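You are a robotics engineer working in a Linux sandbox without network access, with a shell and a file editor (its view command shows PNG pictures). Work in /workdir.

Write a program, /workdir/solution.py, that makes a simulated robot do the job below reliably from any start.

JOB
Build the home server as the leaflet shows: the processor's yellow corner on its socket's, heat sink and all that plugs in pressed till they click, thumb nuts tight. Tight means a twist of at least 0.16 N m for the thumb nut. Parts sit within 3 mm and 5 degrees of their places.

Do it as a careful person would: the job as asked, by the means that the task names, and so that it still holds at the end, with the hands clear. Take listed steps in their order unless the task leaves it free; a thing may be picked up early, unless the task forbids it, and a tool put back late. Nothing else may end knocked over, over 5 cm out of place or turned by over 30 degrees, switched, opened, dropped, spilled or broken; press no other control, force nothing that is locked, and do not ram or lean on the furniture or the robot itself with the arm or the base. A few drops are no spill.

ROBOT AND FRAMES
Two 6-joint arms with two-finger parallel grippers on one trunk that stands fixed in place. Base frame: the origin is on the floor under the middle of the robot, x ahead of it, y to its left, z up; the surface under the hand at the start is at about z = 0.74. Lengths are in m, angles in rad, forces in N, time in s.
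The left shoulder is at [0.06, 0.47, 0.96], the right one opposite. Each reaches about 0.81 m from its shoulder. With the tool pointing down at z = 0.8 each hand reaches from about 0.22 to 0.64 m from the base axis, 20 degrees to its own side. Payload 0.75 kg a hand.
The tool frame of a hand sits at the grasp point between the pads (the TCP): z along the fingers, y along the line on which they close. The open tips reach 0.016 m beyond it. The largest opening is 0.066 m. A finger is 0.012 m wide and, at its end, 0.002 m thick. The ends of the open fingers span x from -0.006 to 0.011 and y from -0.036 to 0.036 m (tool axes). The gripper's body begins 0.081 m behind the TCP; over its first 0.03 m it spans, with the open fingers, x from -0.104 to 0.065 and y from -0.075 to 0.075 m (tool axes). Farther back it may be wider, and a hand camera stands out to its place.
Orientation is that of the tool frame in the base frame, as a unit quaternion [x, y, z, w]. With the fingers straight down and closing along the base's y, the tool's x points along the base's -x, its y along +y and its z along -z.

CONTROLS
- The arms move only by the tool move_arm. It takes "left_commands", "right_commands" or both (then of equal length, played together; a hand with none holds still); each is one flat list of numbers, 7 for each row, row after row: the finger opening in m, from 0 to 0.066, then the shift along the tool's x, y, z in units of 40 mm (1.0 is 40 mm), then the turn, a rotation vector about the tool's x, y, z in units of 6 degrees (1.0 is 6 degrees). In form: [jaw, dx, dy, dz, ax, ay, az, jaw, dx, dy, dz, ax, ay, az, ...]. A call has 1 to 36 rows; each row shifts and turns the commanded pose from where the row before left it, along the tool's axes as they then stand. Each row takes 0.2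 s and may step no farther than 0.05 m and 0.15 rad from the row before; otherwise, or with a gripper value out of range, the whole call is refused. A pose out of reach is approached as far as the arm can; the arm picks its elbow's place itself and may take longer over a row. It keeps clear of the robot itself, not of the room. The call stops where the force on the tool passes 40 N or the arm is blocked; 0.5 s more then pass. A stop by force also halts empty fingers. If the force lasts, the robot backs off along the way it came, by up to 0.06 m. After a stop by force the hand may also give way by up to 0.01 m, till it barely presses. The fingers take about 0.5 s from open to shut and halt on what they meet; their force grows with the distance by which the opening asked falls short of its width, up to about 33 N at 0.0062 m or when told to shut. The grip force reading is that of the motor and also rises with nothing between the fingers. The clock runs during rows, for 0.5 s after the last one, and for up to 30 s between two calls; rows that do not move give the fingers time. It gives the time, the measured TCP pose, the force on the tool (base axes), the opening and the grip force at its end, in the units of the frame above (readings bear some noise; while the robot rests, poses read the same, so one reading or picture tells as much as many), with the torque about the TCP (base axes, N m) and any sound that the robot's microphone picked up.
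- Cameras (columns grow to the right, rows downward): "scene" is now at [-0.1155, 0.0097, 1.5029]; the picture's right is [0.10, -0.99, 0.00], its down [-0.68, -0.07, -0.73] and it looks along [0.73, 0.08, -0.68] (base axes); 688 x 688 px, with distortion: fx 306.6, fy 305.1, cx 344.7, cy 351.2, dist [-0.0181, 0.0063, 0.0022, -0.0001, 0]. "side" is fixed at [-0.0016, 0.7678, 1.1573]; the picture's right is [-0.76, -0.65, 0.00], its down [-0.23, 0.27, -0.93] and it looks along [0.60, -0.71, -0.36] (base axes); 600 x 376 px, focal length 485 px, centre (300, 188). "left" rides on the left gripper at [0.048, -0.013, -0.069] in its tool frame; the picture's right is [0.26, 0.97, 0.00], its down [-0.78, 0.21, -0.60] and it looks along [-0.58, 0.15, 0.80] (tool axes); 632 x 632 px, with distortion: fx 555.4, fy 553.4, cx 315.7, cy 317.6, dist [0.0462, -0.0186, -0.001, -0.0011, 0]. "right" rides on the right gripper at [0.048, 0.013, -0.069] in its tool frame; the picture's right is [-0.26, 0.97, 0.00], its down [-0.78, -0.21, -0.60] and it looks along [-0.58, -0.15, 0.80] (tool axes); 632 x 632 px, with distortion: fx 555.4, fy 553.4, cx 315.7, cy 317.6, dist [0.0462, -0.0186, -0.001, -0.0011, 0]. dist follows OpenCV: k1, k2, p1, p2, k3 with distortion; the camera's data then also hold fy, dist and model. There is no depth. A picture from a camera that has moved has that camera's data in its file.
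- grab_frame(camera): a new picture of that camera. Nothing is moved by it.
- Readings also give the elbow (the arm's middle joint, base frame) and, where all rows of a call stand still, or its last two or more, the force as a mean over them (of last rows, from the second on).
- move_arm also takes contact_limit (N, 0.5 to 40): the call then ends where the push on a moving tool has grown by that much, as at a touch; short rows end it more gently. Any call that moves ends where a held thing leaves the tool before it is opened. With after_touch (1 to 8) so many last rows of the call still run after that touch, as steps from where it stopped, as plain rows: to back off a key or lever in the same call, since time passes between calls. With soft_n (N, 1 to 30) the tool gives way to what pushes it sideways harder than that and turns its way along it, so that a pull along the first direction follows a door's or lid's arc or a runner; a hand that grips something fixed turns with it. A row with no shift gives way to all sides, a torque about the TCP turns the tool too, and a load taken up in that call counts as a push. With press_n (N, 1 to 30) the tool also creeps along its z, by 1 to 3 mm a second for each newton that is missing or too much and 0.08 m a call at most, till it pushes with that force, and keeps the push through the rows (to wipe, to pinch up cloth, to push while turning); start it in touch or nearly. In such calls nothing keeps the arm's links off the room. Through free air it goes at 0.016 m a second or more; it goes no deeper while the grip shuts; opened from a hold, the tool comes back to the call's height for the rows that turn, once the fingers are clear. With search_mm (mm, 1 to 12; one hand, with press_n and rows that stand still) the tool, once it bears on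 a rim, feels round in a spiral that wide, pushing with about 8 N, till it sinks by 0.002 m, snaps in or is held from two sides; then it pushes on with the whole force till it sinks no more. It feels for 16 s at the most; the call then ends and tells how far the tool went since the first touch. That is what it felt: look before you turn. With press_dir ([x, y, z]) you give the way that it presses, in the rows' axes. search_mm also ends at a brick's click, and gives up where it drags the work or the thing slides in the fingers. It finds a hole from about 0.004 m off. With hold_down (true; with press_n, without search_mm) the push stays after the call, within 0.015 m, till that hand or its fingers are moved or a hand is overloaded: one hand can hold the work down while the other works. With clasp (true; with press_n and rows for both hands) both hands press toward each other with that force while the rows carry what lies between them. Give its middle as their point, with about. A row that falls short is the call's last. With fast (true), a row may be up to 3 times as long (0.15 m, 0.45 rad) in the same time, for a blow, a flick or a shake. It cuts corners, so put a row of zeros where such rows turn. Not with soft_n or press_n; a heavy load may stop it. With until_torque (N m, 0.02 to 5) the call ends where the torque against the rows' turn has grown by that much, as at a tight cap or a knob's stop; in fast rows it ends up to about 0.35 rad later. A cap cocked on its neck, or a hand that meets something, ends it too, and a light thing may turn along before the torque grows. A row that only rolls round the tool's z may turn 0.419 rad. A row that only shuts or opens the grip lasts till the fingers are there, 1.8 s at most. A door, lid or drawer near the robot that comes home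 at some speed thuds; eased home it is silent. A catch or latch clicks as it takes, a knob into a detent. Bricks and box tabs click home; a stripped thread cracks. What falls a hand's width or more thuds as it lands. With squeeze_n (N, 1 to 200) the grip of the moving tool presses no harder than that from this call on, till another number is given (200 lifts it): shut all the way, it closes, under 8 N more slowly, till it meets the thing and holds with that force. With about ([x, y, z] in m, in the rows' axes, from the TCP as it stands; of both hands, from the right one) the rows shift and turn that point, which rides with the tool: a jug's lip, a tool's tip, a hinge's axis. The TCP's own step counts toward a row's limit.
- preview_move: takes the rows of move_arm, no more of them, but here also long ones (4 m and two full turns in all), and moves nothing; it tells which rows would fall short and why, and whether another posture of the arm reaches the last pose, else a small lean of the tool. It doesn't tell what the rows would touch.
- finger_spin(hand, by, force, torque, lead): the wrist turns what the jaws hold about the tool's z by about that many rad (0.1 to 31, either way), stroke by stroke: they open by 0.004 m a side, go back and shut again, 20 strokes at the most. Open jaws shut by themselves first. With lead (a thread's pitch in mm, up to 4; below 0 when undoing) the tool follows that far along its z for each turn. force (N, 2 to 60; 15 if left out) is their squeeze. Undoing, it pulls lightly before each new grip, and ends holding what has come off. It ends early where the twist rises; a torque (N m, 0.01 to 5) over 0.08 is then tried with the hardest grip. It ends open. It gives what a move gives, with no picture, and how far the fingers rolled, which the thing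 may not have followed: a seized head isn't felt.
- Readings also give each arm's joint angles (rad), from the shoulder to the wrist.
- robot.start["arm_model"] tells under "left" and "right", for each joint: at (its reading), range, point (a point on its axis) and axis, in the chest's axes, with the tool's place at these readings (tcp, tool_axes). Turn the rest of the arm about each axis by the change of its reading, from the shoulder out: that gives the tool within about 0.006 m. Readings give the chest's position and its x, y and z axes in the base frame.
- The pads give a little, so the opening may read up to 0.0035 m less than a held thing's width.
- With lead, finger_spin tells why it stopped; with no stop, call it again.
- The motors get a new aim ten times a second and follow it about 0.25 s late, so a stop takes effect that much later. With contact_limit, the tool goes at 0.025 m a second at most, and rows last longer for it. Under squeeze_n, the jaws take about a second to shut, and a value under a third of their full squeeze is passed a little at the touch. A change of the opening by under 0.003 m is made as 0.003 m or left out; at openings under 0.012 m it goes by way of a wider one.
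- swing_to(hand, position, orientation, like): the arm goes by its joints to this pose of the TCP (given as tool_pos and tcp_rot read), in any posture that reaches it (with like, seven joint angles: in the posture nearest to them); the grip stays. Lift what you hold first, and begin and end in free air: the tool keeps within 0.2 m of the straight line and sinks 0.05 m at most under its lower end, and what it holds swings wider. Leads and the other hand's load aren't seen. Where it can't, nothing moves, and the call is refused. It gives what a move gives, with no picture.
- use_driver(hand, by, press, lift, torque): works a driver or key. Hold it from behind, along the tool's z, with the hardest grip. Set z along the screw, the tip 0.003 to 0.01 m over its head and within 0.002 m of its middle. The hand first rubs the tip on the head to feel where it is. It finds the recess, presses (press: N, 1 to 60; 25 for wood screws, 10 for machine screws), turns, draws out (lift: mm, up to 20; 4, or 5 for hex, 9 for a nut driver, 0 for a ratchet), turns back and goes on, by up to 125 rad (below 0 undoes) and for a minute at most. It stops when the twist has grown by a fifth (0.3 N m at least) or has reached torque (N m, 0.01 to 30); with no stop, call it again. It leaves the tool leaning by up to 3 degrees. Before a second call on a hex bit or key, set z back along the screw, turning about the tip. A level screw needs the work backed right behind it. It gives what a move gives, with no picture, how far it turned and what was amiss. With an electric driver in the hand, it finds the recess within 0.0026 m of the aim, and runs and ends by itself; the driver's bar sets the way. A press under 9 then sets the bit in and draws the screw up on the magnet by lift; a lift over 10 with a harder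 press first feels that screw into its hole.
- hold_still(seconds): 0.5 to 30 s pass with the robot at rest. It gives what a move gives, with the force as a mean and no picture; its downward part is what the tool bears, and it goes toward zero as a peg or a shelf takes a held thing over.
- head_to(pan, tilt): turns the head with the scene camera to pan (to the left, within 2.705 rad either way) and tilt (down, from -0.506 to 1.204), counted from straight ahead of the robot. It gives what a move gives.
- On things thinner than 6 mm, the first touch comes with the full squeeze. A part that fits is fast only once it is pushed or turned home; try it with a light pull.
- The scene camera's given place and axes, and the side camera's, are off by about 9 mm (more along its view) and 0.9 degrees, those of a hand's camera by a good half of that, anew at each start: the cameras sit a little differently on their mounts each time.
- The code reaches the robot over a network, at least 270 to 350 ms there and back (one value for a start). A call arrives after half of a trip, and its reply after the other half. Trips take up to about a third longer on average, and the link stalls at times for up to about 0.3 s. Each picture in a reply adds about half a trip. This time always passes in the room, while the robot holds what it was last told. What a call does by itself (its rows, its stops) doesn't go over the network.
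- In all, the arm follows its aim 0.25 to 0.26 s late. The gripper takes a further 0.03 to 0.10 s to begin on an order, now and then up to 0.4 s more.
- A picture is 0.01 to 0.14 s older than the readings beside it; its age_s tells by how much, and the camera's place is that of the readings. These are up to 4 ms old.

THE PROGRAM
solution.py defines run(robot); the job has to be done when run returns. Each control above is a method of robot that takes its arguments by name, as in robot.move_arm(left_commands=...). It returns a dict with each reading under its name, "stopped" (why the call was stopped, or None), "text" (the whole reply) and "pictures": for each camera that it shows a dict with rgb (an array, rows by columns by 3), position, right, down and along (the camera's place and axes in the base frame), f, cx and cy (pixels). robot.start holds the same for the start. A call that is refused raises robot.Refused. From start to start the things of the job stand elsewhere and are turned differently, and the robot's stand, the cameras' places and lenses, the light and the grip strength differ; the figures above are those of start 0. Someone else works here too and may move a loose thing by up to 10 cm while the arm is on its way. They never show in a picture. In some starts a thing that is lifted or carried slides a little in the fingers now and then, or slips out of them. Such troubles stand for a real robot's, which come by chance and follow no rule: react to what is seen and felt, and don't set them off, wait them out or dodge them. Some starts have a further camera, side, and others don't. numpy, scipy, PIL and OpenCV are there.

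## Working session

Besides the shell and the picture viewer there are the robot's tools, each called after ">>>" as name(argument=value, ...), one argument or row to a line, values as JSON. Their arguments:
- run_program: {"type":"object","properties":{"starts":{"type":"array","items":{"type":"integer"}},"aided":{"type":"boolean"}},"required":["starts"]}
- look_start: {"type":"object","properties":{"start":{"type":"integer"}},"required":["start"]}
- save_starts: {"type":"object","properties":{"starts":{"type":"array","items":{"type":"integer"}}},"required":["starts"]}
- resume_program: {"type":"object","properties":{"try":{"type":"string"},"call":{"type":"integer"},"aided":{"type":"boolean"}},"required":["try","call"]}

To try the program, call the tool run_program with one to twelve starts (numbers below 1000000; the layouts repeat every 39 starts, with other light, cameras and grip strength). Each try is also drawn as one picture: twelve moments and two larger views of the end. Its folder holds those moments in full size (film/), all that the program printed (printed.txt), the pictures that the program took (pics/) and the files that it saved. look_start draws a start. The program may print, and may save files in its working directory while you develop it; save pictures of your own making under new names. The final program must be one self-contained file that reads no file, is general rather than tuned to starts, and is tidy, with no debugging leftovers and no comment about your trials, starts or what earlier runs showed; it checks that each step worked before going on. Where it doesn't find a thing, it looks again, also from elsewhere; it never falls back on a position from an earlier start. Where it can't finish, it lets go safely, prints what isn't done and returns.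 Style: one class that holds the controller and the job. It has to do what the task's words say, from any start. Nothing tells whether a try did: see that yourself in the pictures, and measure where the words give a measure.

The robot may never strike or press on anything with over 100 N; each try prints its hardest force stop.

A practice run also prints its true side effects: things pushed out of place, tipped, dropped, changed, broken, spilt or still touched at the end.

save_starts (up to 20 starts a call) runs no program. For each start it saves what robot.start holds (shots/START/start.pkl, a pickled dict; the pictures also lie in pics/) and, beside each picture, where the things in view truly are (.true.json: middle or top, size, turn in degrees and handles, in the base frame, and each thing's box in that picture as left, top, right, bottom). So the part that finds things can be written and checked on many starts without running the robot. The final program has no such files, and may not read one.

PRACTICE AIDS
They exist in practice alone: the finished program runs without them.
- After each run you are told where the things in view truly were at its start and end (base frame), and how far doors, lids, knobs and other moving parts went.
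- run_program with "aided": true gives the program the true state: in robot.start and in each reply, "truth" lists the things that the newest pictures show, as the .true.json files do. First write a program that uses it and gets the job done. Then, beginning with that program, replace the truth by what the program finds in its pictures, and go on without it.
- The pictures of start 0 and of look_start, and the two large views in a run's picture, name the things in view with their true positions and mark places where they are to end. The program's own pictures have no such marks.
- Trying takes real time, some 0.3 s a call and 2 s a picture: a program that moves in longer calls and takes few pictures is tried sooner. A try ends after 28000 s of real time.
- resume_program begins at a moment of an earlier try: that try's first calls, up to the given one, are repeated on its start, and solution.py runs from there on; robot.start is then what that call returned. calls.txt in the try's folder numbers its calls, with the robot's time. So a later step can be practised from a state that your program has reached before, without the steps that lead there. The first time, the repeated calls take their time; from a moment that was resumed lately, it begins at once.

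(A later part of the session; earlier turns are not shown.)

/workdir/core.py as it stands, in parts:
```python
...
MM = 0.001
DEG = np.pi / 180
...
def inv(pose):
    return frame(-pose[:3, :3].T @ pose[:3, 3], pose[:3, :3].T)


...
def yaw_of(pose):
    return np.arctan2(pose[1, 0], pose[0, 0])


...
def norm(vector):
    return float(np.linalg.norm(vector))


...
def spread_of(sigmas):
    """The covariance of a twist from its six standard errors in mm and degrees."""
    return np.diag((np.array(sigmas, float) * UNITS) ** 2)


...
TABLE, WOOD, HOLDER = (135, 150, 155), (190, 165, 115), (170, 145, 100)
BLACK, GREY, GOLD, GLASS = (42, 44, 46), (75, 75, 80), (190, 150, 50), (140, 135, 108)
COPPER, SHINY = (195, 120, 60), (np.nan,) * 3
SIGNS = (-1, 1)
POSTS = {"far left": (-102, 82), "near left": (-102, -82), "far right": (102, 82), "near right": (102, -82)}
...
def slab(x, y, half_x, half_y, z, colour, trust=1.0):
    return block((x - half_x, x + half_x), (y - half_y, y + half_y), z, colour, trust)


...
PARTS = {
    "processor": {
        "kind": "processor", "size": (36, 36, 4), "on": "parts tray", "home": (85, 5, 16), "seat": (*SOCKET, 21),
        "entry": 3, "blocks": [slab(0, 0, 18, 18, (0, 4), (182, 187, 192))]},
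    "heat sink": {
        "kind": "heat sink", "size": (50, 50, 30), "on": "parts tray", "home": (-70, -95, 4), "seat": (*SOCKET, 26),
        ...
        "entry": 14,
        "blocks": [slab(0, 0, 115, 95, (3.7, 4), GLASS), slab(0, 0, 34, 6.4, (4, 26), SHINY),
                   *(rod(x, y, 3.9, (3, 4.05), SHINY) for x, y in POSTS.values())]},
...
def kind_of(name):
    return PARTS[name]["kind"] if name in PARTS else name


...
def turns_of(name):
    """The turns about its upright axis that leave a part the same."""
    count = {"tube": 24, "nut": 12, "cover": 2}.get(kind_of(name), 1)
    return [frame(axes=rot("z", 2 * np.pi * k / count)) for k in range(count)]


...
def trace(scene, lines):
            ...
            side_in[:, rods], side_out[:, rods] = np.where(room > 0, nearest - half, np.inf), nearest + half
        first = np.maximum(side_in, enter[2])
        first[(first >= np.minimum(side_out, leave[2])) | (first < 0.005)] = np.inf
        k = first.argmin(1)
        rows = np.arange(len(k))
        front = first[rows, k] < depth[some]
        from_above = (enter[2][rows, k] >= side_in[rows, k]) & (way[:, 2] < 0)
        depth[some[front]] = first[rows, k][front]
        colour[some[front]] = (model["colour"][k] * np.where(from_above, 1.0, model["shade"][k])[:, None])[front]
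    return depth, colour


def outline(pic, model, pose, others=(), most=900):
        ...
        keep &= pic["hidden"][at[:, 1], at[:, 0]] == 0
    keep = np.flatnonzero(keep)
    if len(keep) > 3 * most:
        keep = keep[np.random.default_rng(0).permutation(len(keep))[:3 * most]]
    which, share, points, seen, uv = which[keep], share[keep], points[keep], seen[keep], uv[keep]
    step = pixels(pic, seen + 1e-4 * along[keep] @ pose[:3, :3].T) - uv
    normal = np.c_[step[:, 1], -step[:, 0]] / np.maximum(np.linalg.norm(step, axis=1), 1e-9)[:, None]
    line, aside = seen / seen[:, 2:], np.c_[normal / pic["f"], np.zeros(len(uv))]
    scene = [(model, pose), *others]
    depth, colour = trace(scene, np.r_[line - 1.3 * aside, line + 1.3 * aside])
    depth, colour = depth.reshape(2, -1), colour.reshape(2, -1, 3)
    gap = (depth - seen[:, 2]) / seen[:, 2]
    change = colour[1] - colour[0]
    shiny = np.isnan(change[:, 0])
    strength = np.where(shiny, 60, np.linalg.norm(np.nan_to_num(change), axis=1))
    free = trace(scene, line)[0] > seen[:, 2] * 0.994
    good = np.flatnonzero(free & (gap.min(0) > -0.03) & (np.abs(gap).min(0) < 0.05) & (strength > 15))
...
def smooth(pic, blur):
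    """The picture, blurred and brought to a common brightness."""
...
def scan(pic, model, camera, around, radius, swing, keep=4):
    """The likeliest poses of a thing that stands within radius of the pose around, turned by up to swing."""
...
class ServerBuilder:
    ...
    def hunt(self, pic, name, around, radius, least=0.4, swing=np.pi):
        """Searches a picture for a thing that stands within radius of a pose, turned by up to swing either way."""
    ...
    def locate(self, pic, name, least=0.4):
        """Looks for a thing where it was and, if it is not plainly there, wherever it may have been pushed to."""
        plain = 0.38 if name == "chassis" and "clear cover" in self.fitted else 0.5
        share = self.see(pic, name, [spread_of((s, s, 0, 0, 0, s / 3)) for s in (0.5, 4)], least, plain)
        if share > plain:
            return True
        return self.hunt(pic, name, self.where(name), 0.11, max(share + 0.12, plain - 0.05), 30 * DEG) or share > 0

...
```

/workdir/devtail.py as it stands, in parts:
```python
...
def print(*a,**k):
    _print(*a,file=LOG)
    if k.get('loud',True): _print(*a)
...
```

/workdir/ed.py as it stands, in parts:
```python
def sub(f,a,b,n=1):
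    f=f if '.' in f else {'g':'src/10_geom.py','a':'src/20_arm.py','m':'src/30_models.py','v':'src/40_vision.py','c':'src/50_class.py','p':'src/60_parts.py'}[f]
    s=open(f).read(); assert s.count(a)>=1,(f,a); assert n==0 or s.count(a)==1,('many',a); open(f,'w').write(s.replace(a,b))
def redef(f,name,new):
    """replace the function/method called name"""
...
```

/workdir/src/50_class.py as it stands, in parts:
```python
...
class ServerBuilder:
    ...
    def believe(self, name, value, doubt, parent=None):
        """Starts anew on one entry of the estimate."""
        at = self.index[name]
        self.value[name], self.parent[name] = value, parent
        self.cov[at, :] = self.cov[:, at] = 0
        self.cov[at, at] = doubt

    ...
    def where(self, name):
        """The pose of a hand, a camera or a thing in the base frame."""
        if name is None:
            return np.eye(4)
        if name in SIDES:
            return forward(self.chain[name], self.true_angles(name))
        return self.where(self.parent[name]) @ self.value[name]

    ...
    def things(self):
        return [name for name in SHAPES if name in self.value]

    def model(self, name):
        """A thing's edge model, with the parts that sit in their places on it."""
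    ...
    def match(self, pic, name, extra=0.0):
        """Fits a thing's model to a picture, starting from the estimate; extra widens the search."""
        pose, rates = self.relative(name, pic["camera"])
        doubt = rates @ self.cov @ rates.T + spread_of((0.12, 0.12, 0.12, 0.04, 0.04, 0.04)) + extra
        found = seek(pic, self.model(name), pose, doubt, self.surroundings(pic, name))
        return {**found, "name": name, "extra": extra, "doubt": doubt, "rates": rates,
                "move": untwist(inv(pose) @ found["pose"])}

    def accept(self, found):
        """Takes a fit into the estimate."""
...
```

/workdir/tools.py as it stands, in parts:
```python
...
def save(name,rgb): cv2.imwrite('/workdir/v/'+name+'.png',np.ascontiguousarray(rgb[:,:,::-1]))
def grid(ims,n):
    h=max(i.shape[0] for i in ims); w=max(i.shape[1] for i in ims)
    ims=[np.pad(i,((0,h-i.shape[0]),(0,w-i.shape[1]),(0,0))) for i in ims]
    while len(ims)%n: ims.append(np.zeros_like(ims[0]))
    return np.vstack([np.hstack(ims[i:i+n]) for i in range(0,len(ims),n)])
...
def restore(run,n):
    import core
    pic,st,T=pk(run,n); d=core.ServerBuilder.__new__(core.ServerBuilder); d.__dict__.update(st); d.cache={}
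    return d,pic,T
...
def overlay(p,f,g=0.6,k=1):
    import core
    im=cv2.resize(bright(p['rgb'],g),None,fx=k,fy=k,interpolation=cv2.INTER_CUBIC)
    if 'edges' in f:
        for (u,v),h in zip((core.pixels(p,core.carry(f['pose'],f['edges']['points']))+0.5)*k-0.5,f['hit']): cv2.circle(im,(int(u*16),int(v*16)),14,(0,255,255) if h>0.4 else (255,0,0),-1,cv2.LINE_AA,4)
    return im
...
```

```bash
cd /workdir && cat src/70_job.py devtail.py build.py q4.py pr.sh ed.py; cat tools.py
```

```text
    # ------------------------------------------------------------ the thumb nuts

    def roll(self, side, opening, angle, step=0.41, **options):
        """Sets the fingers, then rolls the tool about its own axis to an angle, counted clockwise from mid-range."""
        way = np.sign(self.chain[side]["axis"][5] @ self.chain[side]["tool"][:3, 2])
        self.jaw[side] = opening
        by = angle - way * self.aim[side][5]
        count = int(abs(by) / step) + 1
        rows = [opening, 0, 0, 0, 0, 0, 0] + [opening, 0, 0, 0, 0, 0, by / count / (6 * DEG)] * count
        reply = self.call("move_arm", **{f"{side}_commands": rows}, **options)
        self.aim[side] = np.r_[self.aim[side][:5], way * angle]
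        if reply["stopped"]:
            self.aim[side] = self.angles[side] + self.sag[side]
        self.asked[side] = np.r_[self.asked[side][:5], self.angles[side][5]]
        return reply

    def centre_on(self, side, name, aside=0.0012):
        """Puts the open fingers evenly round a nut on its post, which then lies aside of the tool's axis."""
        axes = rot("z", yaw_of(self.where(side) @ frame(axes=DOWN))) @ DOWN
        goal = frame(self.goal_of(name)[:3, 3] + 0.0193 * UP, axes) @ frame((-aside, 0, 0))
        self.settle(side, goal, within=1.3 * MM, lean=3 * DEG)

    def twist_of(self, side, name, angle):
        """The torque that a nut bears: what a short turn takes with it in the fingers, less what it takes without."""
        self.set_jaw(side, NUT_OPENING)
        self.see(self.look(other(side)), "chassis", [spread_of((1.5, 1.5, 0, 0, 0, 0.5))], 0.33)
        self.centre_on(side, name)
        self.roll(side, NUT_OPENING, angle - 0.2)
        self.centre_on(side, name, PINCH[0])
        idle = self.roll(side, NUT_OPENING, angle, 0.08)[f"{side}_moment"][2]
        torque = self.roll(side, 0, angle + 0.34, 0.08)[f"{side}_moment"][2] - idle
        if self.gap[side] < 0.018:
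            raise Trouble(f"the {name} is not on its post")
        return torque

    def tighten(self, side, name):
        """Gives a nut that has stopped a few short, hard turns; tells whether it is tight."""
        most = 0.0
        for angle in (-0.34, -0.17, 0.0):
            most = max(most, self.twist_of(side, name, angle))
            if not TIGHT / 2 < most < 1.4 * TIGHT:
                break
        return most >= TIGHT

    def screw_down(self, side, name):
        """Turns a nut down its post, stroke by stroke, till it is tight; as it seats, the fingers may roll off it."""
        brisk = min(4, self.rise_of(name) / MM - 1.5)
        for stroke in range(13):
            self.roll(side, NUT_OPENING, -2.8)
            self.centre_on(side, name)
            stopped = self.roll(side, 0, 2.8, 0.41 if stroke < brisk else 0.17, until_torque=0.15)["stopped"]
            if (stopped or self.gap[side] < 0.0215) and self.tighten(side, name):
                self.set_jaw(side, NUT_OPENING)
                self.believe(name, self.bound[name][1], spread_of((0.4, 0.4, 2, 0.5, 0.5, 1)), "chassis")
                return
        raise Trouble(f"the {name} does not get tight")

    def pass_over(self, name):
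        """Lays a nut on the front of the cover, where the right hand can take it."""
        if not self.held["left"]:
            self.park("right")
            across = np.clip(self.where("chassis")[1, 3] / MM, -55, 55)
            self.fetch("left", name, "chassis", spot((across, -68, 130)))
        self.set_down("left", name)

    # ------------------------------------------------------------ the job

    def fit(self, name):
        """Takes a part from wherever it is to its seat and makes it fast."""
        side, kind = hand_for(name), kind_of(name)
        if kind == "nut" and side == "right" and self.parent[name] not in ("chassis", side):
            self.pass_over(name)
        if kind in REACH:
            self.park(other(side))
        else:
            self.watch(other(side), name)
        if not self.held[side]:
            self.fetch(side, name, "chassis", spot(PARTS[name]["seat"]))
        self.heard = ""
        if not self.entered(name):
            self.carry_over(side, name)
            self.enter(side, name)
        elif kind in REACH:
            self.watch(other(side), name)
        if kind == "tube":
            self.run_down(side, name)
        elif kind == "cover":
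            self.push(side, name, 3, by=self.rise_of(name))
            self.push(side, name, 6)
        elif kind == "nut":
            self.push(side, name, 3, 1.5)
        elif kind in PLUGS:
            self.press_home(side, name)
        self.let_go(side, name)
        if kind == "nut":
            self.screw_down(side, name)
        self.lift(side, 0.035)
        seated = self.sits(side if kind == "processor" else other(side), name)
        if kind in PLUGS and not self.has_clicked() and ("pop" in self.heard or name not in self.clicked):
            self.clicked.update({name} if "snap" in self.heard else ())
            raise Trouble(f"the {name} has not clicked")
        if not (seated or self.has_clicked() or self.sits(side, name)):
            raise Trouble(f"the {name} does not sit in its place")
        self.believe(name, spot(PARTS[name]["seat"]), spread_of((0.4, 0.4, 0.2, 0.2, 0.2, 0.4)), "chassis")
        self.fitted.add(name)
        self.nested.update({name} - {"clear cover"})

    def withdraw(self, side):
        """Takes a hand up and away from whatever it touches; a part that it has lost is expected back in its tray."""
        self.relax(side)
        name = self.held[side]
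        if name:
            try:
                self.check_hold(side)
            except Trouble:
                self.held[side] = None
                self.believe(name, spot(PARTS[name]["home"]), spread_of((2, 2, 0.5, 1, 1, 2)), PARTS[name]["on"])
        if self.held[side] and self.entered(name):
            self.let_go(side, name)
        if not self.held[side] and self.jaw[side] == 0:
            self.set_jaw(side, self.gap[side] + 0.012)
        if self.where(side)[2, 3] < TABLE_Z + 0.22:
            if self.held[side]:
                self.lift(side, 0.05)
            else:
                self.back_off(side)

    def regroup(self, name):
        """Gets the hands free after a mishap and finds the chassis and a part anew."""
        for side in SIDES:
            self.withdraw(side)
        for side in SIDES:
            self.park(side)
        self.locate(self.look("scene"), "chassis", 0.3)
        self.find("right" if self.held["left"] else "left", "chassis")
        self.sought = {"chassis"}
        if name and name not in self.held.values():
            side = hand_for(name) if self.parent[name] == "chassis" else SIDES[TRAYS.index(self.parent[name])]
            self.park(other(side))
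            self.find(side, name)
            self.sought.add(name)

    def persist(self, step, name=None):
        """Does a step of the job; after a mishap it looks again and takes the step up from there."""
        self.sought = set()
        for attempt in range(5):
            try:
                if attempt:
                    self.regroup(name)
                return step()
            except Trouble as trouble:
                print(f"Trouble: {trouble}")
        raise Trouble(f"the {name} could not be fitted" if name else "the trays could not be put back")

    def install(self, names):
        if not any(self.held.values()):
            self.stage(names)
        self.fit(names[0])

    def give_up(self):
        """Lays down whatever the hands hold and takes them clear."""
        for side in SIDES:
            try:
                self.withdraw(side)
                name = self.held[side]
                if name:
                    self.bound[name] = PARTS[name]["on"], spot(PARTS[name]["home"])
                    self.set_down(side, name)
                self.park(side)
            except (Trouble, self.robot.Refused) as trouble:
                print(f"The {side} hand could not be cleared: {trouble}")

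    def build(self):
        names = [name for name in PARTS if name not in self.fitted]
        try:
            self.survey()
            while names:
                self.persist(lambda: self.install(names), names[0])
                names.pop(0)
            self.persist(self.tidy_up)
            for side in SIDES:
                self.park(side)
            print("The server is built.")
        except (Trouble, self.robot.Refused) as trouble:
            self.give_up()
            print(f"Stopped: {trouble}. Not done: {', '.join(names) or 'tidying up'}.")


def run(robot):
    ServerBuilder(robot).build()
import pickle, time, sys, traceback
sys.path.insert(0,'/workdir')
np.set_printoptions(suppress=True,precision=1,linewidth=200)
def mm(v): return np.array2string(np.asarray(v)/UNITS[:len(v)],precision=1,floatmode='fixed').replace('\n','')
LOG=open('dev.txt','w',buffering=1)
_print=print
def print(*a,**k):
    _print(*a,file=LOG)
    if k.get('loud',True): _print(*a)
class Spy:
    def __init__(s,r): s.r=r; s.start=r.start; s.Refused=r.Refused; s.n=0; s.truth=r.start.get('truth'); s.log=[]; s.t=0; s.spent={}
    def __getattr__(s,k):
        f=getattr(s.r,k)
        def g(**a):
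            s.n+=1; t0=time.time(); r=f(**a); s.spent[k]=s.spent.get(k,0)+time.time()-t0
            if r.get('truth'): s.truth=r['truth']
            if 't' in r: s.t=r['t']
            s.last={x:y for x,y in r.items() if x not in('pictures','truth')}
            s.log.append((k,a,s.last))
            if r.get('stopped'): print('   !call',s.n,k,r['stopped'][:130],loud='torque' not in r['stopped'])
            if r.get('heard'): print('   !heard',s.n,str(r['heard'])[:100],loud='snap' not in str(r['heard']))
            return r
        return g
class Dev(ServerBuilder):
    keep=True
    def __init__(s,robot):
        s.np=0; s.t0=time.time(); s.pic=None
        if 'RESUME' in globals() and robot.start['t']>1:
            s.robot=Spy(robot); st,n,s.robot.start=pickle.load(open(RESUME,'rb')); s.__dict__.update(st); s.robot.n=n; s.cache={}; s.note(robot.start); s.__dict__.setdefault('clicked',set())
        else: super().__init__(Spy(robot))
    def mark(s,tag=''):
        pickle.dump((s.state(),s.robot.n,{k:v for k,v in s.robot.start.items() if k!='pictures'}),open('c%03d.pkl'%s.robot.n,'wb')); s.say('MARK',tag)
    def say(s,*a,loud=False): print('[%d t%.0f r%.0f]'%(s.robot.n,s.robot.t,time.time()-s.t0),*a,loud=loud)
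    def state(s): return {k:v for k,v in s.__dict__.items() if k not in('robot','cache','pic','t0','stand_')}
    def look(s,camera):
        pic=super().look(camera); s.np+=1; pic['n']=s.np
        pic['show']=(255*(pic['rgb']/255.)**0.65).astype(np.uint8)
        if s.keep:
            st=s.state(); st['cov']=st['cov'].astype(np.float32); st.pop('stand')
            pickle.dump(({**{k:v for k,v in pic.items() if k not in('show','rgb','hidden')},'jpg':cv2.imencode('.jpg',pic['rgb'],[1,97])[1],'hid':cv2.imencode('.png',pic['hidden'])[1] if 'hidden' in pic else None},st,s.robot.truth),open('p%03d.pkl'%s.np,'wb'))
        cv2.imwrite('o%03d.jpg'%s.np,pic['show'][:,:,::-1],[1,80])
        return pic
    def match(s,pic,name,extra=0.0):
        f=super().match(pic,name,extra)
        s.say(' pic',pic['n'],pic['camera'][:5],name,'share %.2f count %d'%(f['share'],f['count']),'move',mm(f['move']))
        return f
    def accept(s,f):
        super().accept(f); pic=s.pic
        if 'edges' in f:
            for (u,v),h in zip(pixels(pic,carry(f['pose'],f['edges']['points'])),f['hit']): cv2.circle(pic['show'],(int(u*16),int(v*16)),12,(0,255,255) if h>0.4 else (255,0,0),-1,cv2.LINE_AA,4)
            cv2.imwrite('o%03d.jpg'%pic['n'],pic['show'][:,:,::-1],[1,80])
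    def see(s,pic,*a,**k): s.pic=pic; return super().see(pic,*a,**k)
    def hunt(s,pic,name,*a,**k):
        s.pic=pic; old=s.where(name) if name in s.value else None; r=super().hunt(pic,name,*a,**k)
        s.say('HUNT',pic['n'],name,r,mm(apart(s.where(name),old)) if r and old is not None else '',loud=bool(r and old is not None and norm(apart(s.where(name),old)[:2])>0.012)); return r
    def settle(s,side,goal,*a,**k):
        n=s.robot.n; e=apart(goal,s.where(side)); r=super().settle(side,goal,*a,**k)
        s.say(' settle',s.robot.n-n,mm(e),'->',mm(apart(goal,s.where(side))))
        return r
    def bear(s,side,pose,point,force,**k):
        r=super().bear(side,pose,point,force,**k); force=force[0]
        s.say(' bear',np.asarray(force),'F',np.array(r.get(side+'_mean force')),s.rel(s.held[side]) if s.held[side] else mm(apart(s.where(side),pose)),'gap %.1f'%(s.gap[side]*1e3))
        return r
    def route(s,*a):
        r=super().route(*a)
        if r[0]>0.2: s.say(' TRAVEL risk %.2f'%r[0])
        return r
    def strain(s,side,point,force):
        if point is PINCH: s.say('  haul',side,'pull',force[:2],'F',s.force[side],'gap %.1f'%(s.gap[side]*1e3),'at',mm(carry(s.where(side),PINCH)))
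        return super().strain(side,point,force)
    def choose_holds(s,sides,name,path,o):
        c,g=super().choose_holds(sides,name,path,o); s.say('HOLD',name,c,'of',len(path),*['%s %s tilt %.0f'%(x,mm(T[:3,3]),np.arccos(-T[2,2])/DEG) for x,T in g.items()],'goal',mm(path[-1][:2,3]),'%.1f'%(yaw_of(path[-1])/DEG)); return c,g
    def choose_grip(s,side,name,place):
        r=super().choose_grip(side,name,place); s.say('GRIP',side,name,'merit %.2f'%r[0],mm(r[1][:3,3]),'tilt %.0f'%(np.arccos(-r[1][2,2])/DEG)); return r
    def shove(s,name,*goal):
        s.mark('shove '+name); super().shove(name,*goal); s.pos(name)
    def install(s,names):
        s.mark('install '+names[0]); super().install(names); s.tr(names[0])
    def tidy_up(s): s.mark('tidy'); super().tidy_up()
    def regroup(s,name): s.say('REGROUP',name,loud=True); s.mark('regroup'); super().regroup(name)
    def survey(s):
        if not s.home: super().survey()
        s.say('edge %.3f'%s.table_edge); s.pos('chassis','parts tray','cover tray','clear cover'); s.calib()
    def sits(s,camera,name):
        r=super().sits(camera,name); s.say('SITS',name,r,s.rel(name)); return r
    def screw_down(s,side,name): s.mark('screw '+name); super().screw_down(side,name)
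    def roll(s,side,opening,angle,*a,**k):
        r=super().roll(side,opening,angle,*a,**k)
        s.say(' roll jaw %.0f to %.2f q6 %.3f Mz %.2f gap %.1f'%(opening*1e3,angle,s.angles[side][5],r[side+'_moment'][2],s.gap[side]*1e3),'stop' if r['stopped'] else ''); return r
    def twist_of(s,side,name,a):
        r=super().twist_of(side,name,a); s.say('TWIST %.2f'%r,name); return r
    def pos(s,*names):
        for n in names: T=s.where(n); s.say('POS',n,mm(T[:3,3]),'yaw %.1f tilt %.1f'%(yaw_of(T)/DEG,np.arccos(min(T[2,2],1))/DEG))
    def calib(s):
        for side in SIDES:
            sd=np.sqrt(np.diag(s.cov)); s.say(side,'joints',s.value[side+' joints']/DEG,'sd',np.round(sd[s.index[side+' joints']]/DEG,2).tolist(),'eye',mm(s.value[side+' camera'][:3,3]))
    def rel(s,name): return mm(untwist(inv(s.goal_of(name))@s.where(name)))
    def tr(s,name):
        T=s.robot.truth or []; ch=[t for t in T if t['name']=='server chassis']
        for t in T:
            if t['name'] in name and ch: s.say('   truth',t['name'],t['yaw'],t['tilt'],'in chassis',mm(carry(inv(lying(*ch[0]['centre'][:2],ch[0]['yaw']*DEG)),t['centre'])))
    def end(s): pickle.dump(s.robot.log,open('log.pkl','wb')); s.say('end',{k:int(v) for k,v in s.robot.spent.items()},'cpu %.0f'%time.process_time(),loud=True)
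def run(robot):
    print(time.ctime(),loud=False); d=Dev(robot)
    try: experiment(d)
    except Exception: print(traceback.format_exc())
    d.end()
import sys,glob
s=''.join(open(f).read() for f in sorted(glob.glob('/workdir/src/*.py')))
open('/workdir/core.py','w').write(s)
if len(sys.argv)>1 and sys.argv[1]!='final':
    s+='\n\n'+open('/workdir/devtail.py').read()+'\n\n'+open('/workdir/'+sys.argv[1]).read()
if len(sys.argv)>2: s+='\nRESUME=%r\n'%glob.glob('/workdir/runs/%03d_start%s/c%03d.pkl'%(int(sys.argv[2]),sys.argv[3],int(sys.argv[4])))[0]
if len(sys.argv)>1: open('/workdir/solution.py','w').write(s); compile(s,'solution.py','exec')
import sys,time,core
from tools import *
from core import *
np.set_printoptions(suppress=True,precision=1,linewidth=200)
ims=[]
for run,n in [((37,106),12),((37,106),13),((37,106),14),((37,102),12),((32,27),12),((32,6),12)]:
    d,pic,T=restore(run,n); t=time.time()
    d.locate(pic,'cover tray',0.3)
    old=d.match; L=[]
    def m(pic,name,extra=0.0):
        f=old(pic,name,extra); L.append('%.2f'%f['share']); m.f=f; return f
    d.match=m
    r=d.hunt(pic,'clear cover',d.where('clear cover'),0.14,0.4)
    if r:
        d.see(pic,'clear cover',(0.0,spread_of((2,2,6,5,5,1))),enough=1)
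        W=d.where('clear cover'); f=old(pic,'clear cover'); ims.append(overlay(pic,f))
        print(run,n,L,W[:3,3]*1e3,yaw_of(W)/DEG,np.arccos(W[2,2])/DEG,'%.1fs'%(time.time()-t))
    else: print(run,n,L,'none')
save('a',cv2.resize(grid(ims,3),None,fx=0.65,fy=0.65,interpolation=cv2.INTER_AREA))
#!/bin/bash
# pr.sh RUN START [from-pattern] [exclude-pattern]
d=/workdir/runs/$(printf %03d $1)_start$2; f=$d/dev.txt; [ -f $f ] || f=$d/printed.txt
sed -n "/${3:-.}/,\$p" $f | grep -Ev "${4:-zzzz}" | sed 's/ sd \[[^]]*\]//; s/  */ /g; s/\[ /[/g; s/ t[0-9]* r[0-9]*\]/]/; s/ share//; s/ count / /' | cut -c1-150
def sub(f,a,b,n=1):
    f=f if '.' in f else {'g':'src/10_geom.py','a':'src/20_arm.py','m':'src/30_models.py','v':'src/40_vision.py','c':'src/50_class.py','p':'src/60_parts.py'}[f]
    s=open(f).read(); assert s.count(a)>=1,(f,a); assert n==0 or s.count(a)==1,('many',a); open(f,'w').write(s.replace(a,b))
def redef(f,name,new):
    """replace the function/method called name"""
    import re
    f=f if '.' in f else {'g':'src/10_geom.py','a':'src/20_arm.py','m':'src/30_models.py','v':'src/40_vision.py','c':'src/50_class.py','p':'src/60_parts.py'}[f]
    L=open(f).read().split('\n'); i=[k for k,l in enumerate(L) if re.match(r'\s*def %s\('%name,l)]; assert len(i)==1,(name,i); i=i[0]
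    ind=len(L[i])-len(L[i].lstrip()); j=i+1
    while j<len(L) and (not L[j].strip() or len(L[j])-len(L[j].lstrip())>ind): j+=1
    while not L[j-1].strip(): j-=1
    L[i:j]=new.strip('\n').split('\n') if new.strip() else []
    if not new.strip():
        while i<len(L)-1 and not L[i].strip(): del L[i]
    open(f,'w').write('\n'.join(L))
import numpy as np, cv2, json, pickle, glob, os
def load(png):
    p=json.load(open(png[:-4]+'.json'))
    p['rgb']=cv2.imread(png)[:,:,::-1].copy()
    return p
def camT(p):
    Rm=np.c_[p['right'],p['down'],p['along']]
    u,_,vt=np.linalg.svd(Rm)
    T=np.eye(4); T[:3,:3]=u@vt; T[:3,3]=p['position']; return T
def proj(p,P,T=None):
    T=camT(p) if T is None else T
    Q=(np.asarray(P,float)-T[:3,3])@T[:3,:3]
    x=Q[...,0]/Q[...,2]; y=Q[...,1]/Q[...,2]
    k1,k2,p1,p2,k3=p.get('dist',[0]*5)
    r2=x*x+y*y; s=1+r2*(k1+r2*(k2+r2*k3))
    xd=x*s+2*p1*x*y+p2*(r2+2*x*x); yd=y*s+p1*(r2+2*y*y)+2*p2*x*y
    return np.stack([p['f']*xd+p['cx'],p.get('fy',p['f'])*yd+p['cy']],-1)
def rays(p,uv):
    K=np.array([[p['f'],0,p['cx']],[0,p.get('fy',p['f']),p['cy']],[0,0,1]])
    n=cv2.undistortPoints(np.asarray(uv,float).reshape(-1,1,2),K,np.array(p.get('dist',[0]*5),float)).reshape(-1,2)
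    return np.c_[n,np.ones(len(n))]
def onplane(p,uv,z,T=None):
    T=camT(p) if T is None else T
    d=rays(p,uv)@T[:3,:3].T
    return T[:3,3]+d*((z-T[2,3])/d[:,2])[:,None]
def top(p,z,x0,x1,y0,y1,res,T=None):
    xs=np.arange(x1,x0,-res); ys=np.arange(y1,y0,-res)
    X,Y=np.meshgrid(xs,ys,indexing='ij')
    uv=proj(p,np.stack([X,Y,np.full_like(X,z)],-1),T).astype(np.float32)
    return cv2.remap(p['rgb'],uv[...,0],uv[...,1],cv2.INTER_CUBIC)
def save(name,rgb): cv2.imwrite('/workdir/v/'+name+'.png',np.ascontiguousarray(rgb[:,:,::-1]))
def grid(ims,n):
    h=max(i.shape[0] for i in ims); w=max(i.shape[1] for i in ims)
    ims=[np.pad(i,((0,h-i.shape[0]),(0,w-i.shape[1]),(0,0))) for i in ims]
    while len(ims)%n: ims.append(np.zeros_like(ims[0]))
    return np.vstack([np.hstack(ims[i:i+n]) for i in range(0,len(ims),n)])
def rd(run): return glob.glob('/workdir/runs/%03d_start%s'%(run if isinstance(run,tuple) else (run,'*')))[0]
def ov(run,ns,k=0.7,per=3,name='a'): save(name,cv2.resize(grid([lab(cv2.imread(rd(run)+'/o%03d.jpg'%n)[:,:,::-1],n) for n in ns],per),None,fx=k,fy=k,interpolation=cv2.INTER_AREA))
def pk(run,n):
    pic,st,T=pickle.load(open(rd(run)+f'/p{n:03d}.pkl','rb'))
    if 'jpg' in pic:
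        import core
        pic['rgb']=cv2.imdecode(pic['jpg'],1); st['cov']=st['cov'].astype(float); st['stand']=core.skin(core.STAND,15)
        if pic['hid'] is not None: pic['hidden']=cv2.imdecode(pic['hid'],0)
    return pic,st,T
def lab(im,t):
    im=im.copy(); cv2.putText(im,str(t),(5,22),0,0.7,(255,255,0),2); return im
def bright(im,g=0.7): return (255*(im/255.)**g).astype(np.uint8)
def crop(im,x,y,w,h,k,g=0.5):
    c=cv2.resize(bright(im[y:y+h,x:x+w],g),None,fx=k,fy=k,interpolation=cv2.INTER_CUBIC)
    for u in range((x+19)//20*20,x+w,20): cv2.putText(c,str(u),(int((u-x+.5)*k),10),0,0.35,(255,255,0)); cv2.line(c,(int((u-x+.5)*k),0),(int((u-x+.5)*k),14),(255,255,0))
    for v in range((y+19)//20*20,y+h,20): cv2.putText(c,str(v),(0,int((v-y+.5)*k)),0,0.35,(255,255,0)); cv2.line(c,(0,int((v-y+.5)*k)),(14,int((v-y+.5)*k)),(255,255,0))
    return c
def plan(p,T,z,x0,x1,y0,y1,res=0.25,g=0.6,step=10):
    """view of plane z (mm, body frame; T = camera in body) with a mm grid"""
    xs=np.arange(x0,x1,res); ys=np.arange(y1,y0,-res)
    X,Y=np.meshgrid(xs,ys)
    uv=proj(p,np.stack([X,Y,np.full_like(X,z)],-1)/1000,T).astype(np.float32)
    im=bright(cv2.remap(p['rgb'],uv[...,0],uv[...,1],cv2.INTER_CUBIC),g)
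    for x in range(int(np.ceil(x0/step))*step,int(x1),step):
        u=int(round((x-x0)/res)); cv2.putText(im,str(x),(u-8,10),0,0.33,(255,255,0))
        for y in range(int(np.ceil(y0/step))*step,int(y1),step):
            v=int(round((y1-y)/res)); cv2.drawMarker(im,(u,v),(255,0,0),0,3)
    for y in range(int(np.ceil(y0/step))*step,int(y1),step): cv2.putText(im,str(y),(0,int(round((y1-y)/res))+3),0,0.33,(255,255,0))
    return im
def restore(run,n):
    import core
    pic,st,T=pk(run,n); d=core.ServerBuilder.__new__(core.ServerBuilder); d.__dict__.update(st); d.cache={}
    return d,pic,T
def scatter(sets,title='',w=520,h=380):
    im=np.full((h,w,3),255,np.uint8); X=np.concatenate([s[0] for s in sets]); Y=np.concatenate([s[1] for s in sets])
    x0,x1,y0,y1=X.min(),X.max()+1e-9,Y.min(),Y.max()+1e-9
    px=lambda x:int(45+(x-x0)/(x1-x0)*(w-60)); py=lambda y:int(h-25-(y-y0)/(y1-y0)*(h-50))
    for v in np.linspace(x0,x1,6): cv2.line(im,(px(v),0),(px(v),h),(220,)*3); cv2.putText(im,'%.3g'%v,(px(v)-15,h-8),0,0.4,(0,0,0))
    for v in np.linspace(y0,y1,6): cv2.line(im,(0,py(v)),(w,py(v)),(220,)*3); cv2.putText(im,'%.3g'%v,(2,py(v)),0,0.4,(0,0,0))
    for xs,ys,c in sets:
        for x,y in zip(xs,ys): cv2.circle(im,(px(x),py(y)),3,c,-1)
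    cv2.putText(im,title,(w//2,15),0,0.5,(0,0,0)); return im
def overlay(p,f,g=0.6,k=1):
    import core
    im=cv2.resize(bright(p['rgb'],g),None,fx=k,fy=k,interpolation=cv2.INTER_CUBIC)
    if 'edges' in f:
        for (u,v),h in zip((core.pixels(p,core.carry(f['pose'],f['edges']['points']))+0.5)*k-0.5,f['hit']): cv2.circle(im,(int(u*16),int(v*16)),14,(0,255,255) if h>0.4 else (255,0,0),-1,cv2.LINE_AA,4)
    return im
def around(p,f,k=2,g=0.6,m=20,size=None):
    import core
    uv=core.pixels(p,core.carry(f['pose'],f['edges']['points'])); a=np.maximum(uv.min(0)-m,0).astype(int); b=(uv.max(0)+m).astype(int)
    if size: k=size/(b-a).max()
    return overlay(p,f,g,k)[int(a[1]*k):int(b[1]*k),int(a[0]*k):int(b[0]*k)]
def wire(p,blocks,pose,k=4,g=0.6,m=15,size=None,color=(0,255,255)):
    import core, itertools
    segs=[]
    for b in blocks:
        if b['round']:
            c=(b['low']+b['high'])/2; r=(b['high']-b['low'])[0]/2; a=np.linspace(0,2*np.pi,25)
            for z in (b['low'][2],b['high'][2]): segs.append(np.c_[c[0]+r*np.cos(a),c[1]+r*np.sin(a),np.full(25,z)])
        else:
            C=np.array(list(itertools.product(*zip(b['low'],b['high']))))
            segs+=[np.linspace(C[i],C[j],5) for i in range(8) for j in range(i) if bin(i^j).count('1')==1]
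    U=[core.pixels(p,core.carry(pose,s/1000)) for s in segs]; A=np.concatenate(U); h,w=p['rgb'].shape[:2]
    a=np.clip(A.min(0)-m,0,[w-40,h-40]).astype(int); b=np.clip(A.max(0)+m,a+30,[w,h]).astype(int)
    if size: k=size/(b-a).max()
    im=cv2.resize(bright(p['rgb'][a[1]:b[1],a[0]:b[0]],g),None,fx=k,fy=k,interpolation=cv2.INTER_CUBIC); raw=im.copy()
    for u in U: cv2.polylines(im,[(((u-a+0.5)*k-0.5)*16).astype(np.int32)],False,color,1,cv2.LINE_AA,4)
    return im,raw
```

```bash
cd /workdir && python3 build.py final && sed -i 's/0.14,0.4)/0.14,0.25)/' q4.py && python3 q4.py
```

```text
(37, 106) 12 ['0.38', '0.39', '0.33', '0.20', '0.38', '0.43'] [ 572.8 -161.7  748. ] -178.25737939576717 4.839282195229627 4.1s
(37, 106) 13 ['0.34', '0.32', '0.14', '0.23', '0.34', '0.47'] [ 511.  -179.6  748.2] 176.0416097194176 17.38594939363348 3.7s
(37, 106) 14 ['0.40', '0.21', '0.25', '0.20', '0.40', '0.40'] [ 449.8 -196.7  752.4] -90.56511832324196 2.634777244438266 3.8s
(37, 102) 12 ['0.65', '0.65', '0.30', '0.65', '0.66', '0.65'] [ 423.  -229.5  758.7] -172.92105569647035 0.2583755208129938 3.7s
(32, 27) 12 ['0.68', '0.66', '0.35', '0.41', '0.68', '0.68'] [ 459.  -443.2  759.1] -176.91303558225718 0.2797194626128 3.5s
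(32, 6) 12 ['0.36', '0.31', '0.83', '0.46', '0.83', '0.83'] [ 454.  -339.5  757.1] -89.22954291206776 0.2956124832467386 3.4s
```

View /workdir/v/a.png

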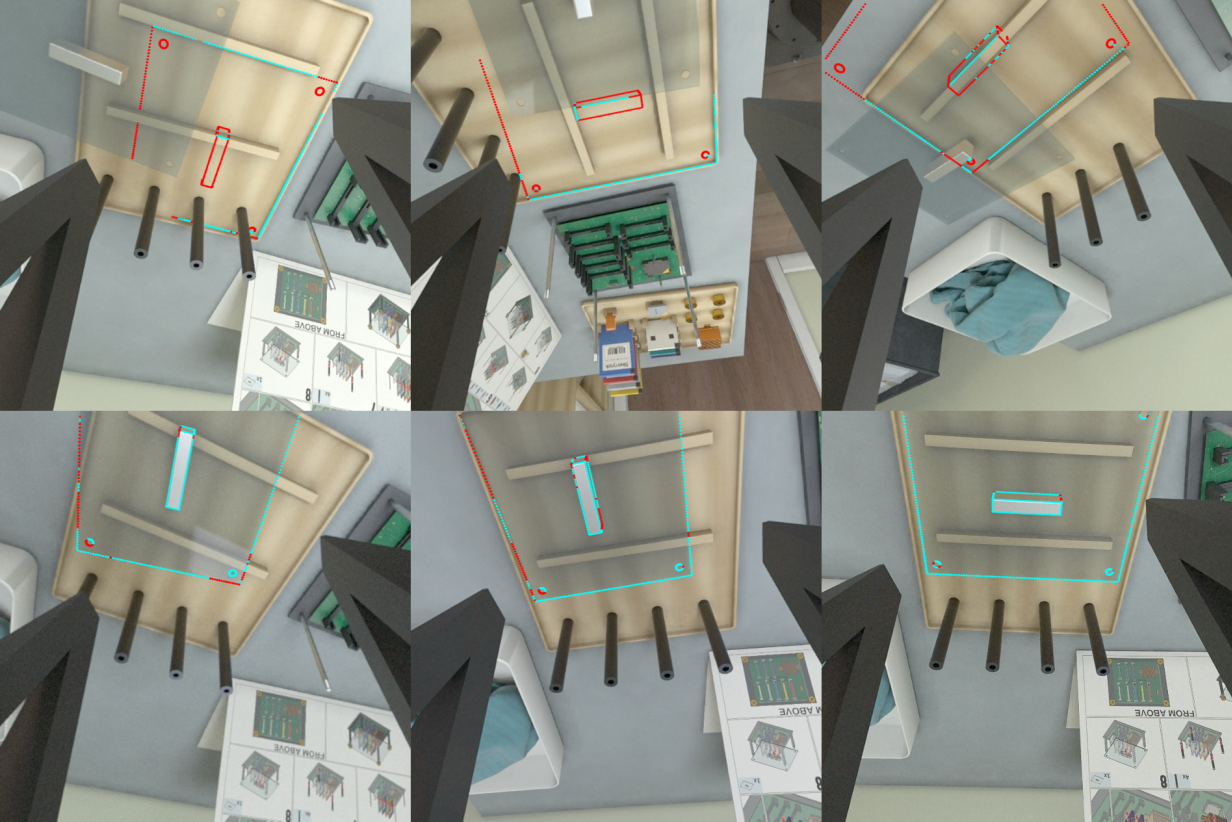

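```bash
cd /workdir && cat > q5.py <<'E'
from tools import *
from core import *
d,pic,T=restore((37,106),12)
im=smooth(pic,2.0)
for n,(x,y) in {'wood':(420,200),'glass/wood':(270,110),'table':(30,260),'glass/table':(40,160),'table2':(200,430)}.items(): print(n,im[y,x].round())
d,pic,T=restore((37,106),14)
im=smooth(pic,2.0)
for n,(x,y) in {'wood':(330,130),'glass/wood':(270,170),'table':(40,150),'glass/table':(80,215),'table2':(230,335)}.items(): print(n,im[y,x].round())
d,pic,T=restore((32,6),12)
im=smooth(pic,2.0)
for n,(x,y) in {'wood':(330,290),'glass/wood':(330,240),'table':(40,150)}.items(): print(n,im[y,x].round())
E
python3 q5.py
```

```text
wood [177. 161. 121.]
glass/wood [89. 86. 68.]
table [115. 119. 109.]
glass/table [61. 71. 71.]
table2 [ 96. 107. 105.]
wood [161. 140.  97.]
glass/wood [113. 110.  86.]
table [114. 124. 120.]
glass/table [84. 99. 98.]
table2 [110. 124. 122.]
wood [133. 116.  82.]
glass/wood [93. 93. 74.]
table [114. 126. 124.]
```

```bash
cd /workdir && python3 - <<'E'
from ed import *
sub('m','''BLACK, GREY, GOLD, GLASS = (42, 44, 46), (75, 75, 80), (190, 150, 50), (140, 135, 108)
COPPER, SHINY = (195, 120, 60), (np.nan,) * 3
''','''BLACK, GREY, GOLD, COPPER = (42, 44, 46), (75, 75, 80), (190, 150, 50), (195, 120, 60)
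SHINY = (np.nan,) * 3  # may show in any colour
GLASS = (0.7, 0.76, 0.82)  # lets this share of the colour behind it through
''')
sub('v','''        colour[some[front]] = (model["colour"][k] * np.where(from_above, 1.0, model["shade"][k])[:, None])[front]
''','''        paint = model["colour"][k] * np.where(from_above, 1.0, model["shade"][k])[:, None]
        colour[some[front]] = np.where(paint < 1, paint * colour[some], paint)[front]
''')
sub('v','scene = [(model, pose), *others]','scene = [*others, (model, pose)]')
E
python3 build.py final && python3 q4.py
```

```text
(37, 106) 12 ['0.75', '0.36', '0.36', '0.49', '0.75', '0.75'] [ 505.4 -308.   754.2] -93.09124814889178 7.461069665460548 4.5s
(37, 106) 13 ['0.76', '0.77', '0.44', '0.52', '0.77', '0.76'] [ 505.1 -308.   754.6] -93.14034907862259 8.182526810655624 4.9s
(37, 106) 14 ['0.75', '0.40', '0.39', '0.36', '0.75', '0.75'] [ 505.2 -305.7  756.5] -93.17260247784144 7.207742858849007 4.8s
(37, 102) 12 ['0.67', '0.40', '0.40', '0.43', '0.67', '0.66'] [ 422.9 -229.5  758.9] -172.92108891072982 0.2328383375299285 4.7s
(32, 27) 12 ['0.66', '0.55', '0.50', '0.44', '0.66', '0.65'] [ 454.3 -443.6  763. ] -177.77086618317622 2.751541052572518 5.7s
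(32, 6) 12 ['0.84', '0.46', '0.62', '0.47', '0.84', '0.84'] [ 454.  -339.5  757.1] -89.23318267740706 0.29347582676823014 5.2s
```

View /workdir/v/a.png

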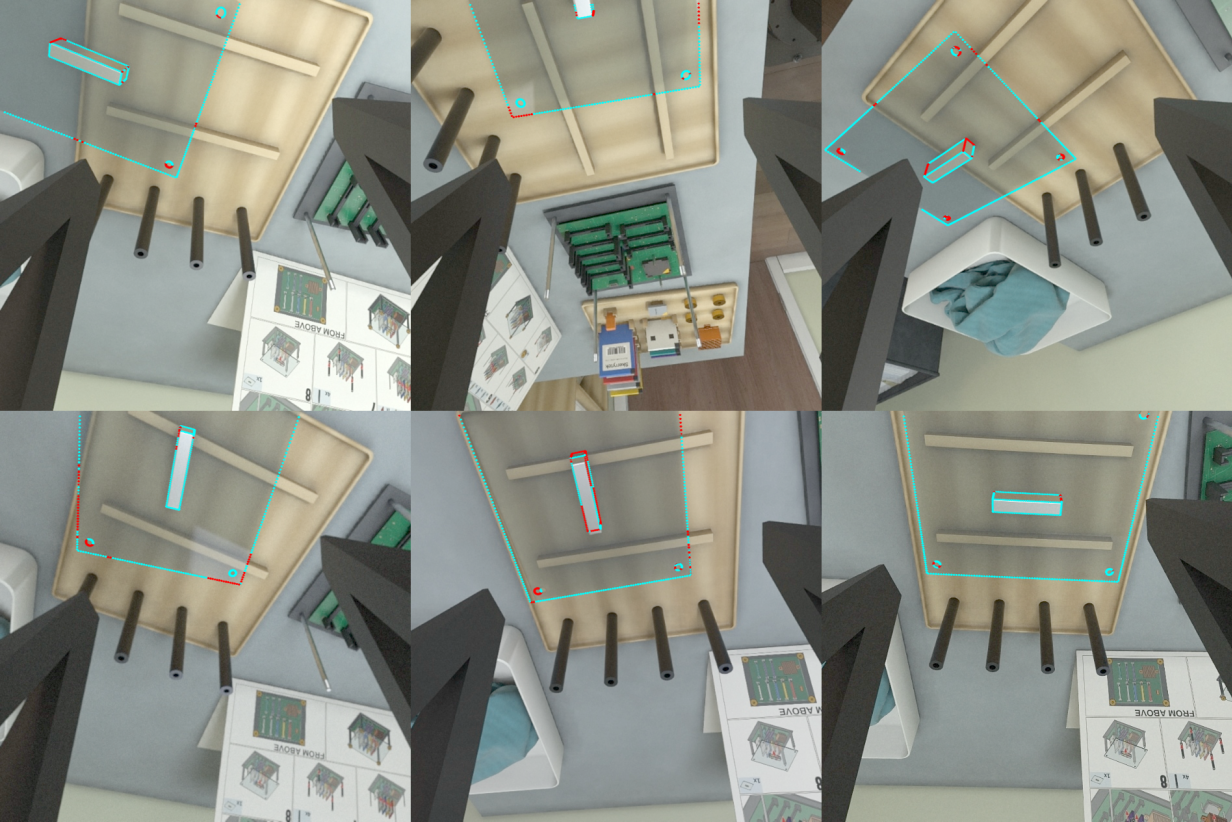

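```bash
cd /workdir && ls runs | tail -32 | tr '\n' ' '; echo; for d in runs/0{26,27,28,29,30,31,32,33,34,35,36,37}_*; do f=$d/dev.txt; [ -f $f ] && echo $d $(grep -m1 "right clear cover share" $f | sed 's/.* pic //' | cut -c1-60) $(grep -m1 "POS clear" $f| sed 's/.*cover//'); done
```

```text
009_start7 010_start7 011_start7 012_start7 013_start7 014_start7 015_start7 016_start7 017_start7 018_start35 019_start35 020_start35 021_start35 022_start35 023_start35 024_start35 025_start35 026_start27 027_start27 028_start21 028_start35 029_start21 030_start21 031_start21 032_start27 032_start6 033_start6 034_start101 035_start6 036_start6 037_start102 037_start106 
runs/028_start21 12 right clear cover share 0.81 count 438 move [-0.1 -0.1 -0 [ 496.4 -197.7 758.3] yaw -92.3 tilt 0.2
runs/028_start35 12 right clear cover share 0.73 count 398 move [-0.1 -0.1 -0 [ 358.6 -303.1 757.9] yaw -90.3 tilt 0.2
runs/029_start21 [443.8 -47.0 866.4] yaw -89.3 tilt 0.1
runs/030_start21 [443.8 -47.0 866.4] yaw -89.3 tilt 0.1
runs/031_start21 [443.8 -47.0 866.4] yaw -89.3 tilt 0.1
runs/032_start27 12 right clear cover share 0.13 count 73 move [ 1.1 -0.7 0. [ 460.2 -443.1 755.7] yaw 3.1 tilt 0.8
runs/032_start6 12 right clear cover share 0.85 count 431 move [ 0.1 -0.2 0 [ 454.1 -339.5 757.2] yaw -89.3 tilt 0.2
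runs/033_start6
runs/034_start101 13 right clear cover share 0.78 count 446 move [-0.0 0.0 -0 [ 454.0 -195.2 758.1] yaw -89.5 tilt 0.1
runs/035_start6 [ 453.9 -339.6 757.1] yaw -89.4 tilt 0.2
runs/036_start6
runs/037_start102 12 right clear cover share 0.17 count 94 move [-2.1 0.5 0. [ 423.0 -229.5 758.7] yaw 7.1 tilt 0.3
runs/037_start106 12 right clear cover share 0.03 count 16 move [-0.8 0.6 0.
```

```bash
cd /workdir && cat > q4.py <<'E'
import sys,time,core
from tools import *
from core import *
np.set_printoptions(suppress=True,precision=1,linewidth=200)
ims=[]
for run,n in [((37,106),12),((37,106),13),((37,106),14),((37,102),12),((32,27),12),((32,6),12),((28,21),12),((28,35),12),((34,101),13)]:
    d,pic,T=restore(run,n); t=time.time()
    d.locate(pic,'cover tray',0.3)
    old=d.match; L=[]
    def m(pic,name,extra=0.0):
        f=old(pic,name,extra); L.append('%.2f'%f['share']); m.f=f; return f
    d.match=m
    r=d.hunt(pic,'clear cover',d.where('clear cover'),0.14,0.3)
    if r:
        W=d.where('clear cover'); f=old(pic,'clear cover'); ims.append(overlay(pic,f))
        print(run,n,' '.join(L),'%.2f'%f['share'],W[:3,3]*1e3,'%.1f %.1f'%(yaw_of(W)/DEG,np.arccos(W[2,2])/DEG),'%.1fs'%(time.time()-t))
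    else: print(run,n,L,'none')
save('a',cv2.resize(grid(ims,3),None,fx=0.55,fy=0.55,interpolation=cv2.INTER_AREA))
E
python3 - <<'E'
from ed import *
sub('m','slab(0, 0, 34, 6.4, (4, 26), SHINY),','slab(0, 0, 34, 6.4, (4, 26), SHINY, 2),')
E
python3 build.py final && python3 q4.py
```

```text
(37, 106) 12 0.76 0.52 0.33 0.29 0.76 [ 505.4 -307.9  754.2] -93.1 7.4 6.3s
(37, 106) 13 0.76 0.20 0.75 0.20 0.76 [ 505.1 -308.   754.5] -93.1 8.2 5.1s
(37, 106) 14 0.76 0.76 0.42 0.22 0.76 [ 505.3 -305.7  756.4] -93.2 7.2 5.1s
(37, 102) 12 0.71 0.37 0.41 0.44 0.72 [ 422.8 -229.5  759. ] -172.9 0.2 3.7s
(32, 27) 12 0.66 0.66 0.49 0.61 0.67 [ 457.9 -443.6  761.7] -178.6 3.0 4.8s
(32, 6) 12 0.85 0.58 0.85 0.41 0.85 [ 454.  -339.5  757.1] -89.2 0.3 4.1s
(28, 21) 12 0.80 0.54 0.59 0.80 0.80 [ 496.4 -197.8  758.1] -92.3 0.4 3.2s
(28, 35) 12 0.55 0.74 0.51 0.52 0.74 [ 358.5 -303.1  757.9] -90.3 0.4 3.9s
(34, 101) 13 0.78 0.47 0.37 0.78 0.78 [ 453.9 -195.3  757.9] -89.5 0.2 4.6s
```

```bash
cd /workdir && python3 - <<'E'
from ed import *
redef('c','hunt','''
    def hunt(self, pic, name, around, radius, least=0.4, swing=np.pi):
        """Searches a picture for a thing that stands within radius of a pose, turned by up to swing either way."""
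        parent, before = self.parent[name], (self.value.get(name), self.cov.copy())
        guesses, step = scan(pic, self.model(name), inv(self.where(pic["camera"])), around, radius,
                             min(swing, np.pi / len(turns_of(name))))
        taken = [self.where(twin)[:2, 3] for twin in self.things() if twin != name and kind_of(twin) == kind_of(name)]
        # The cover lies flat on its rails or, less likely, aslant on the tray's rim.
        stances = [(1, 0.3, 0), (5, 4, 0.08)] if name == "clear cover" else [(3, 1, 0) if name in PARTS else (1, 0.05, 0)]
        best = {"worth": least}
        for guess, (height, lean, handicap) in itertools.product(guesses, stances):
            if all(norm(guess[:2, 3] - place) > 0.012 for place in taken):
                close = spread_of((step / MM / 2, step / MM / 2, height, lean, lean, 2))
                self.believe(name, inv(self.where(parent)) @ guess, close, parent)
                found = self.match(pic, name)
                if found["count"] >= 12 and found["share"] - handicap >= best["worth"]:
                    best = {**found, "worth": found["share"] - handicap, "guess": self.value[name], "close": close}
        if "guess" not in best:
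            self.value[name], self.cov = before
            if before[0] is None:
                del self.value[name]
            return False
        wide = spread_of((40, 40, 0, 0, 0, 15))
        self.believe(name, best["guess"], best["close"], parent)
        self.accept({**best, "extra": wide, "doubt": best["doubt"] + wide})
        self.nested.discard(name)
        return True
''')
E
python3 build.py final && python3 q4.py
```

```text
(37, 106) 12 0.47 0.76 0.50 0.52 0.32 0.33 0.25 0.29 0.76 [ 505.4 -307.9  754.2] -93.1 7.4 6.1s
(37, 106) 13 0.38 0.76 0.15 0.20 0.62 0.75 0.24 0.20 0.76 [ 505.1 -308.   754.5] -93.1 8.2 4.3s
(37, 106) 14 0.51 0.76 0.40 0.76 0.44 0.42 0.18 0.22 0.76 [ 505.3 -305.7  756.4] -93.2 7.2 4.1s
(37, 102) 12 0.71 0.71 0.35 0.37 0.38 0.41 0.39 0.44 0.71 [ 422.8 -229.6  759.1] -172.9 0.2 3.9s
(32, 27) 12 0.70 0.66 0.70 0.66 0.45 0.49 0.69 0.61 0.70 [ 459.2 -443.2  758.2] 3.1 0.1 3.9s
(32, 6) 12 0.85 0.85 0.58 0.58 0.85 0.85 0.39 0.41 0.85 [ 454.  -339.5  757.2] -89.2 0.2 3.9s
(28, 21) 12 0.80 0.80 0.47 0.54 0.80 0.59 0.80 0.80 0.80 [ 496.4 -197.7  758.1] -92.3 0.3 4.1s
(28, 35) 12 0.46 0.55 0.74 0.74 0.49 0.51 0.54 0.52 0.74 [ 358.5 -303.1  757.9] -90.3 0.4 4.0s
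(34, 101) 13 0.78 0.78 0.48 0.47 0.34 0.37 0.78 0.78 0.78 [ 453.9 -195.3  757.9] -89.5 0.2 4.0s
```

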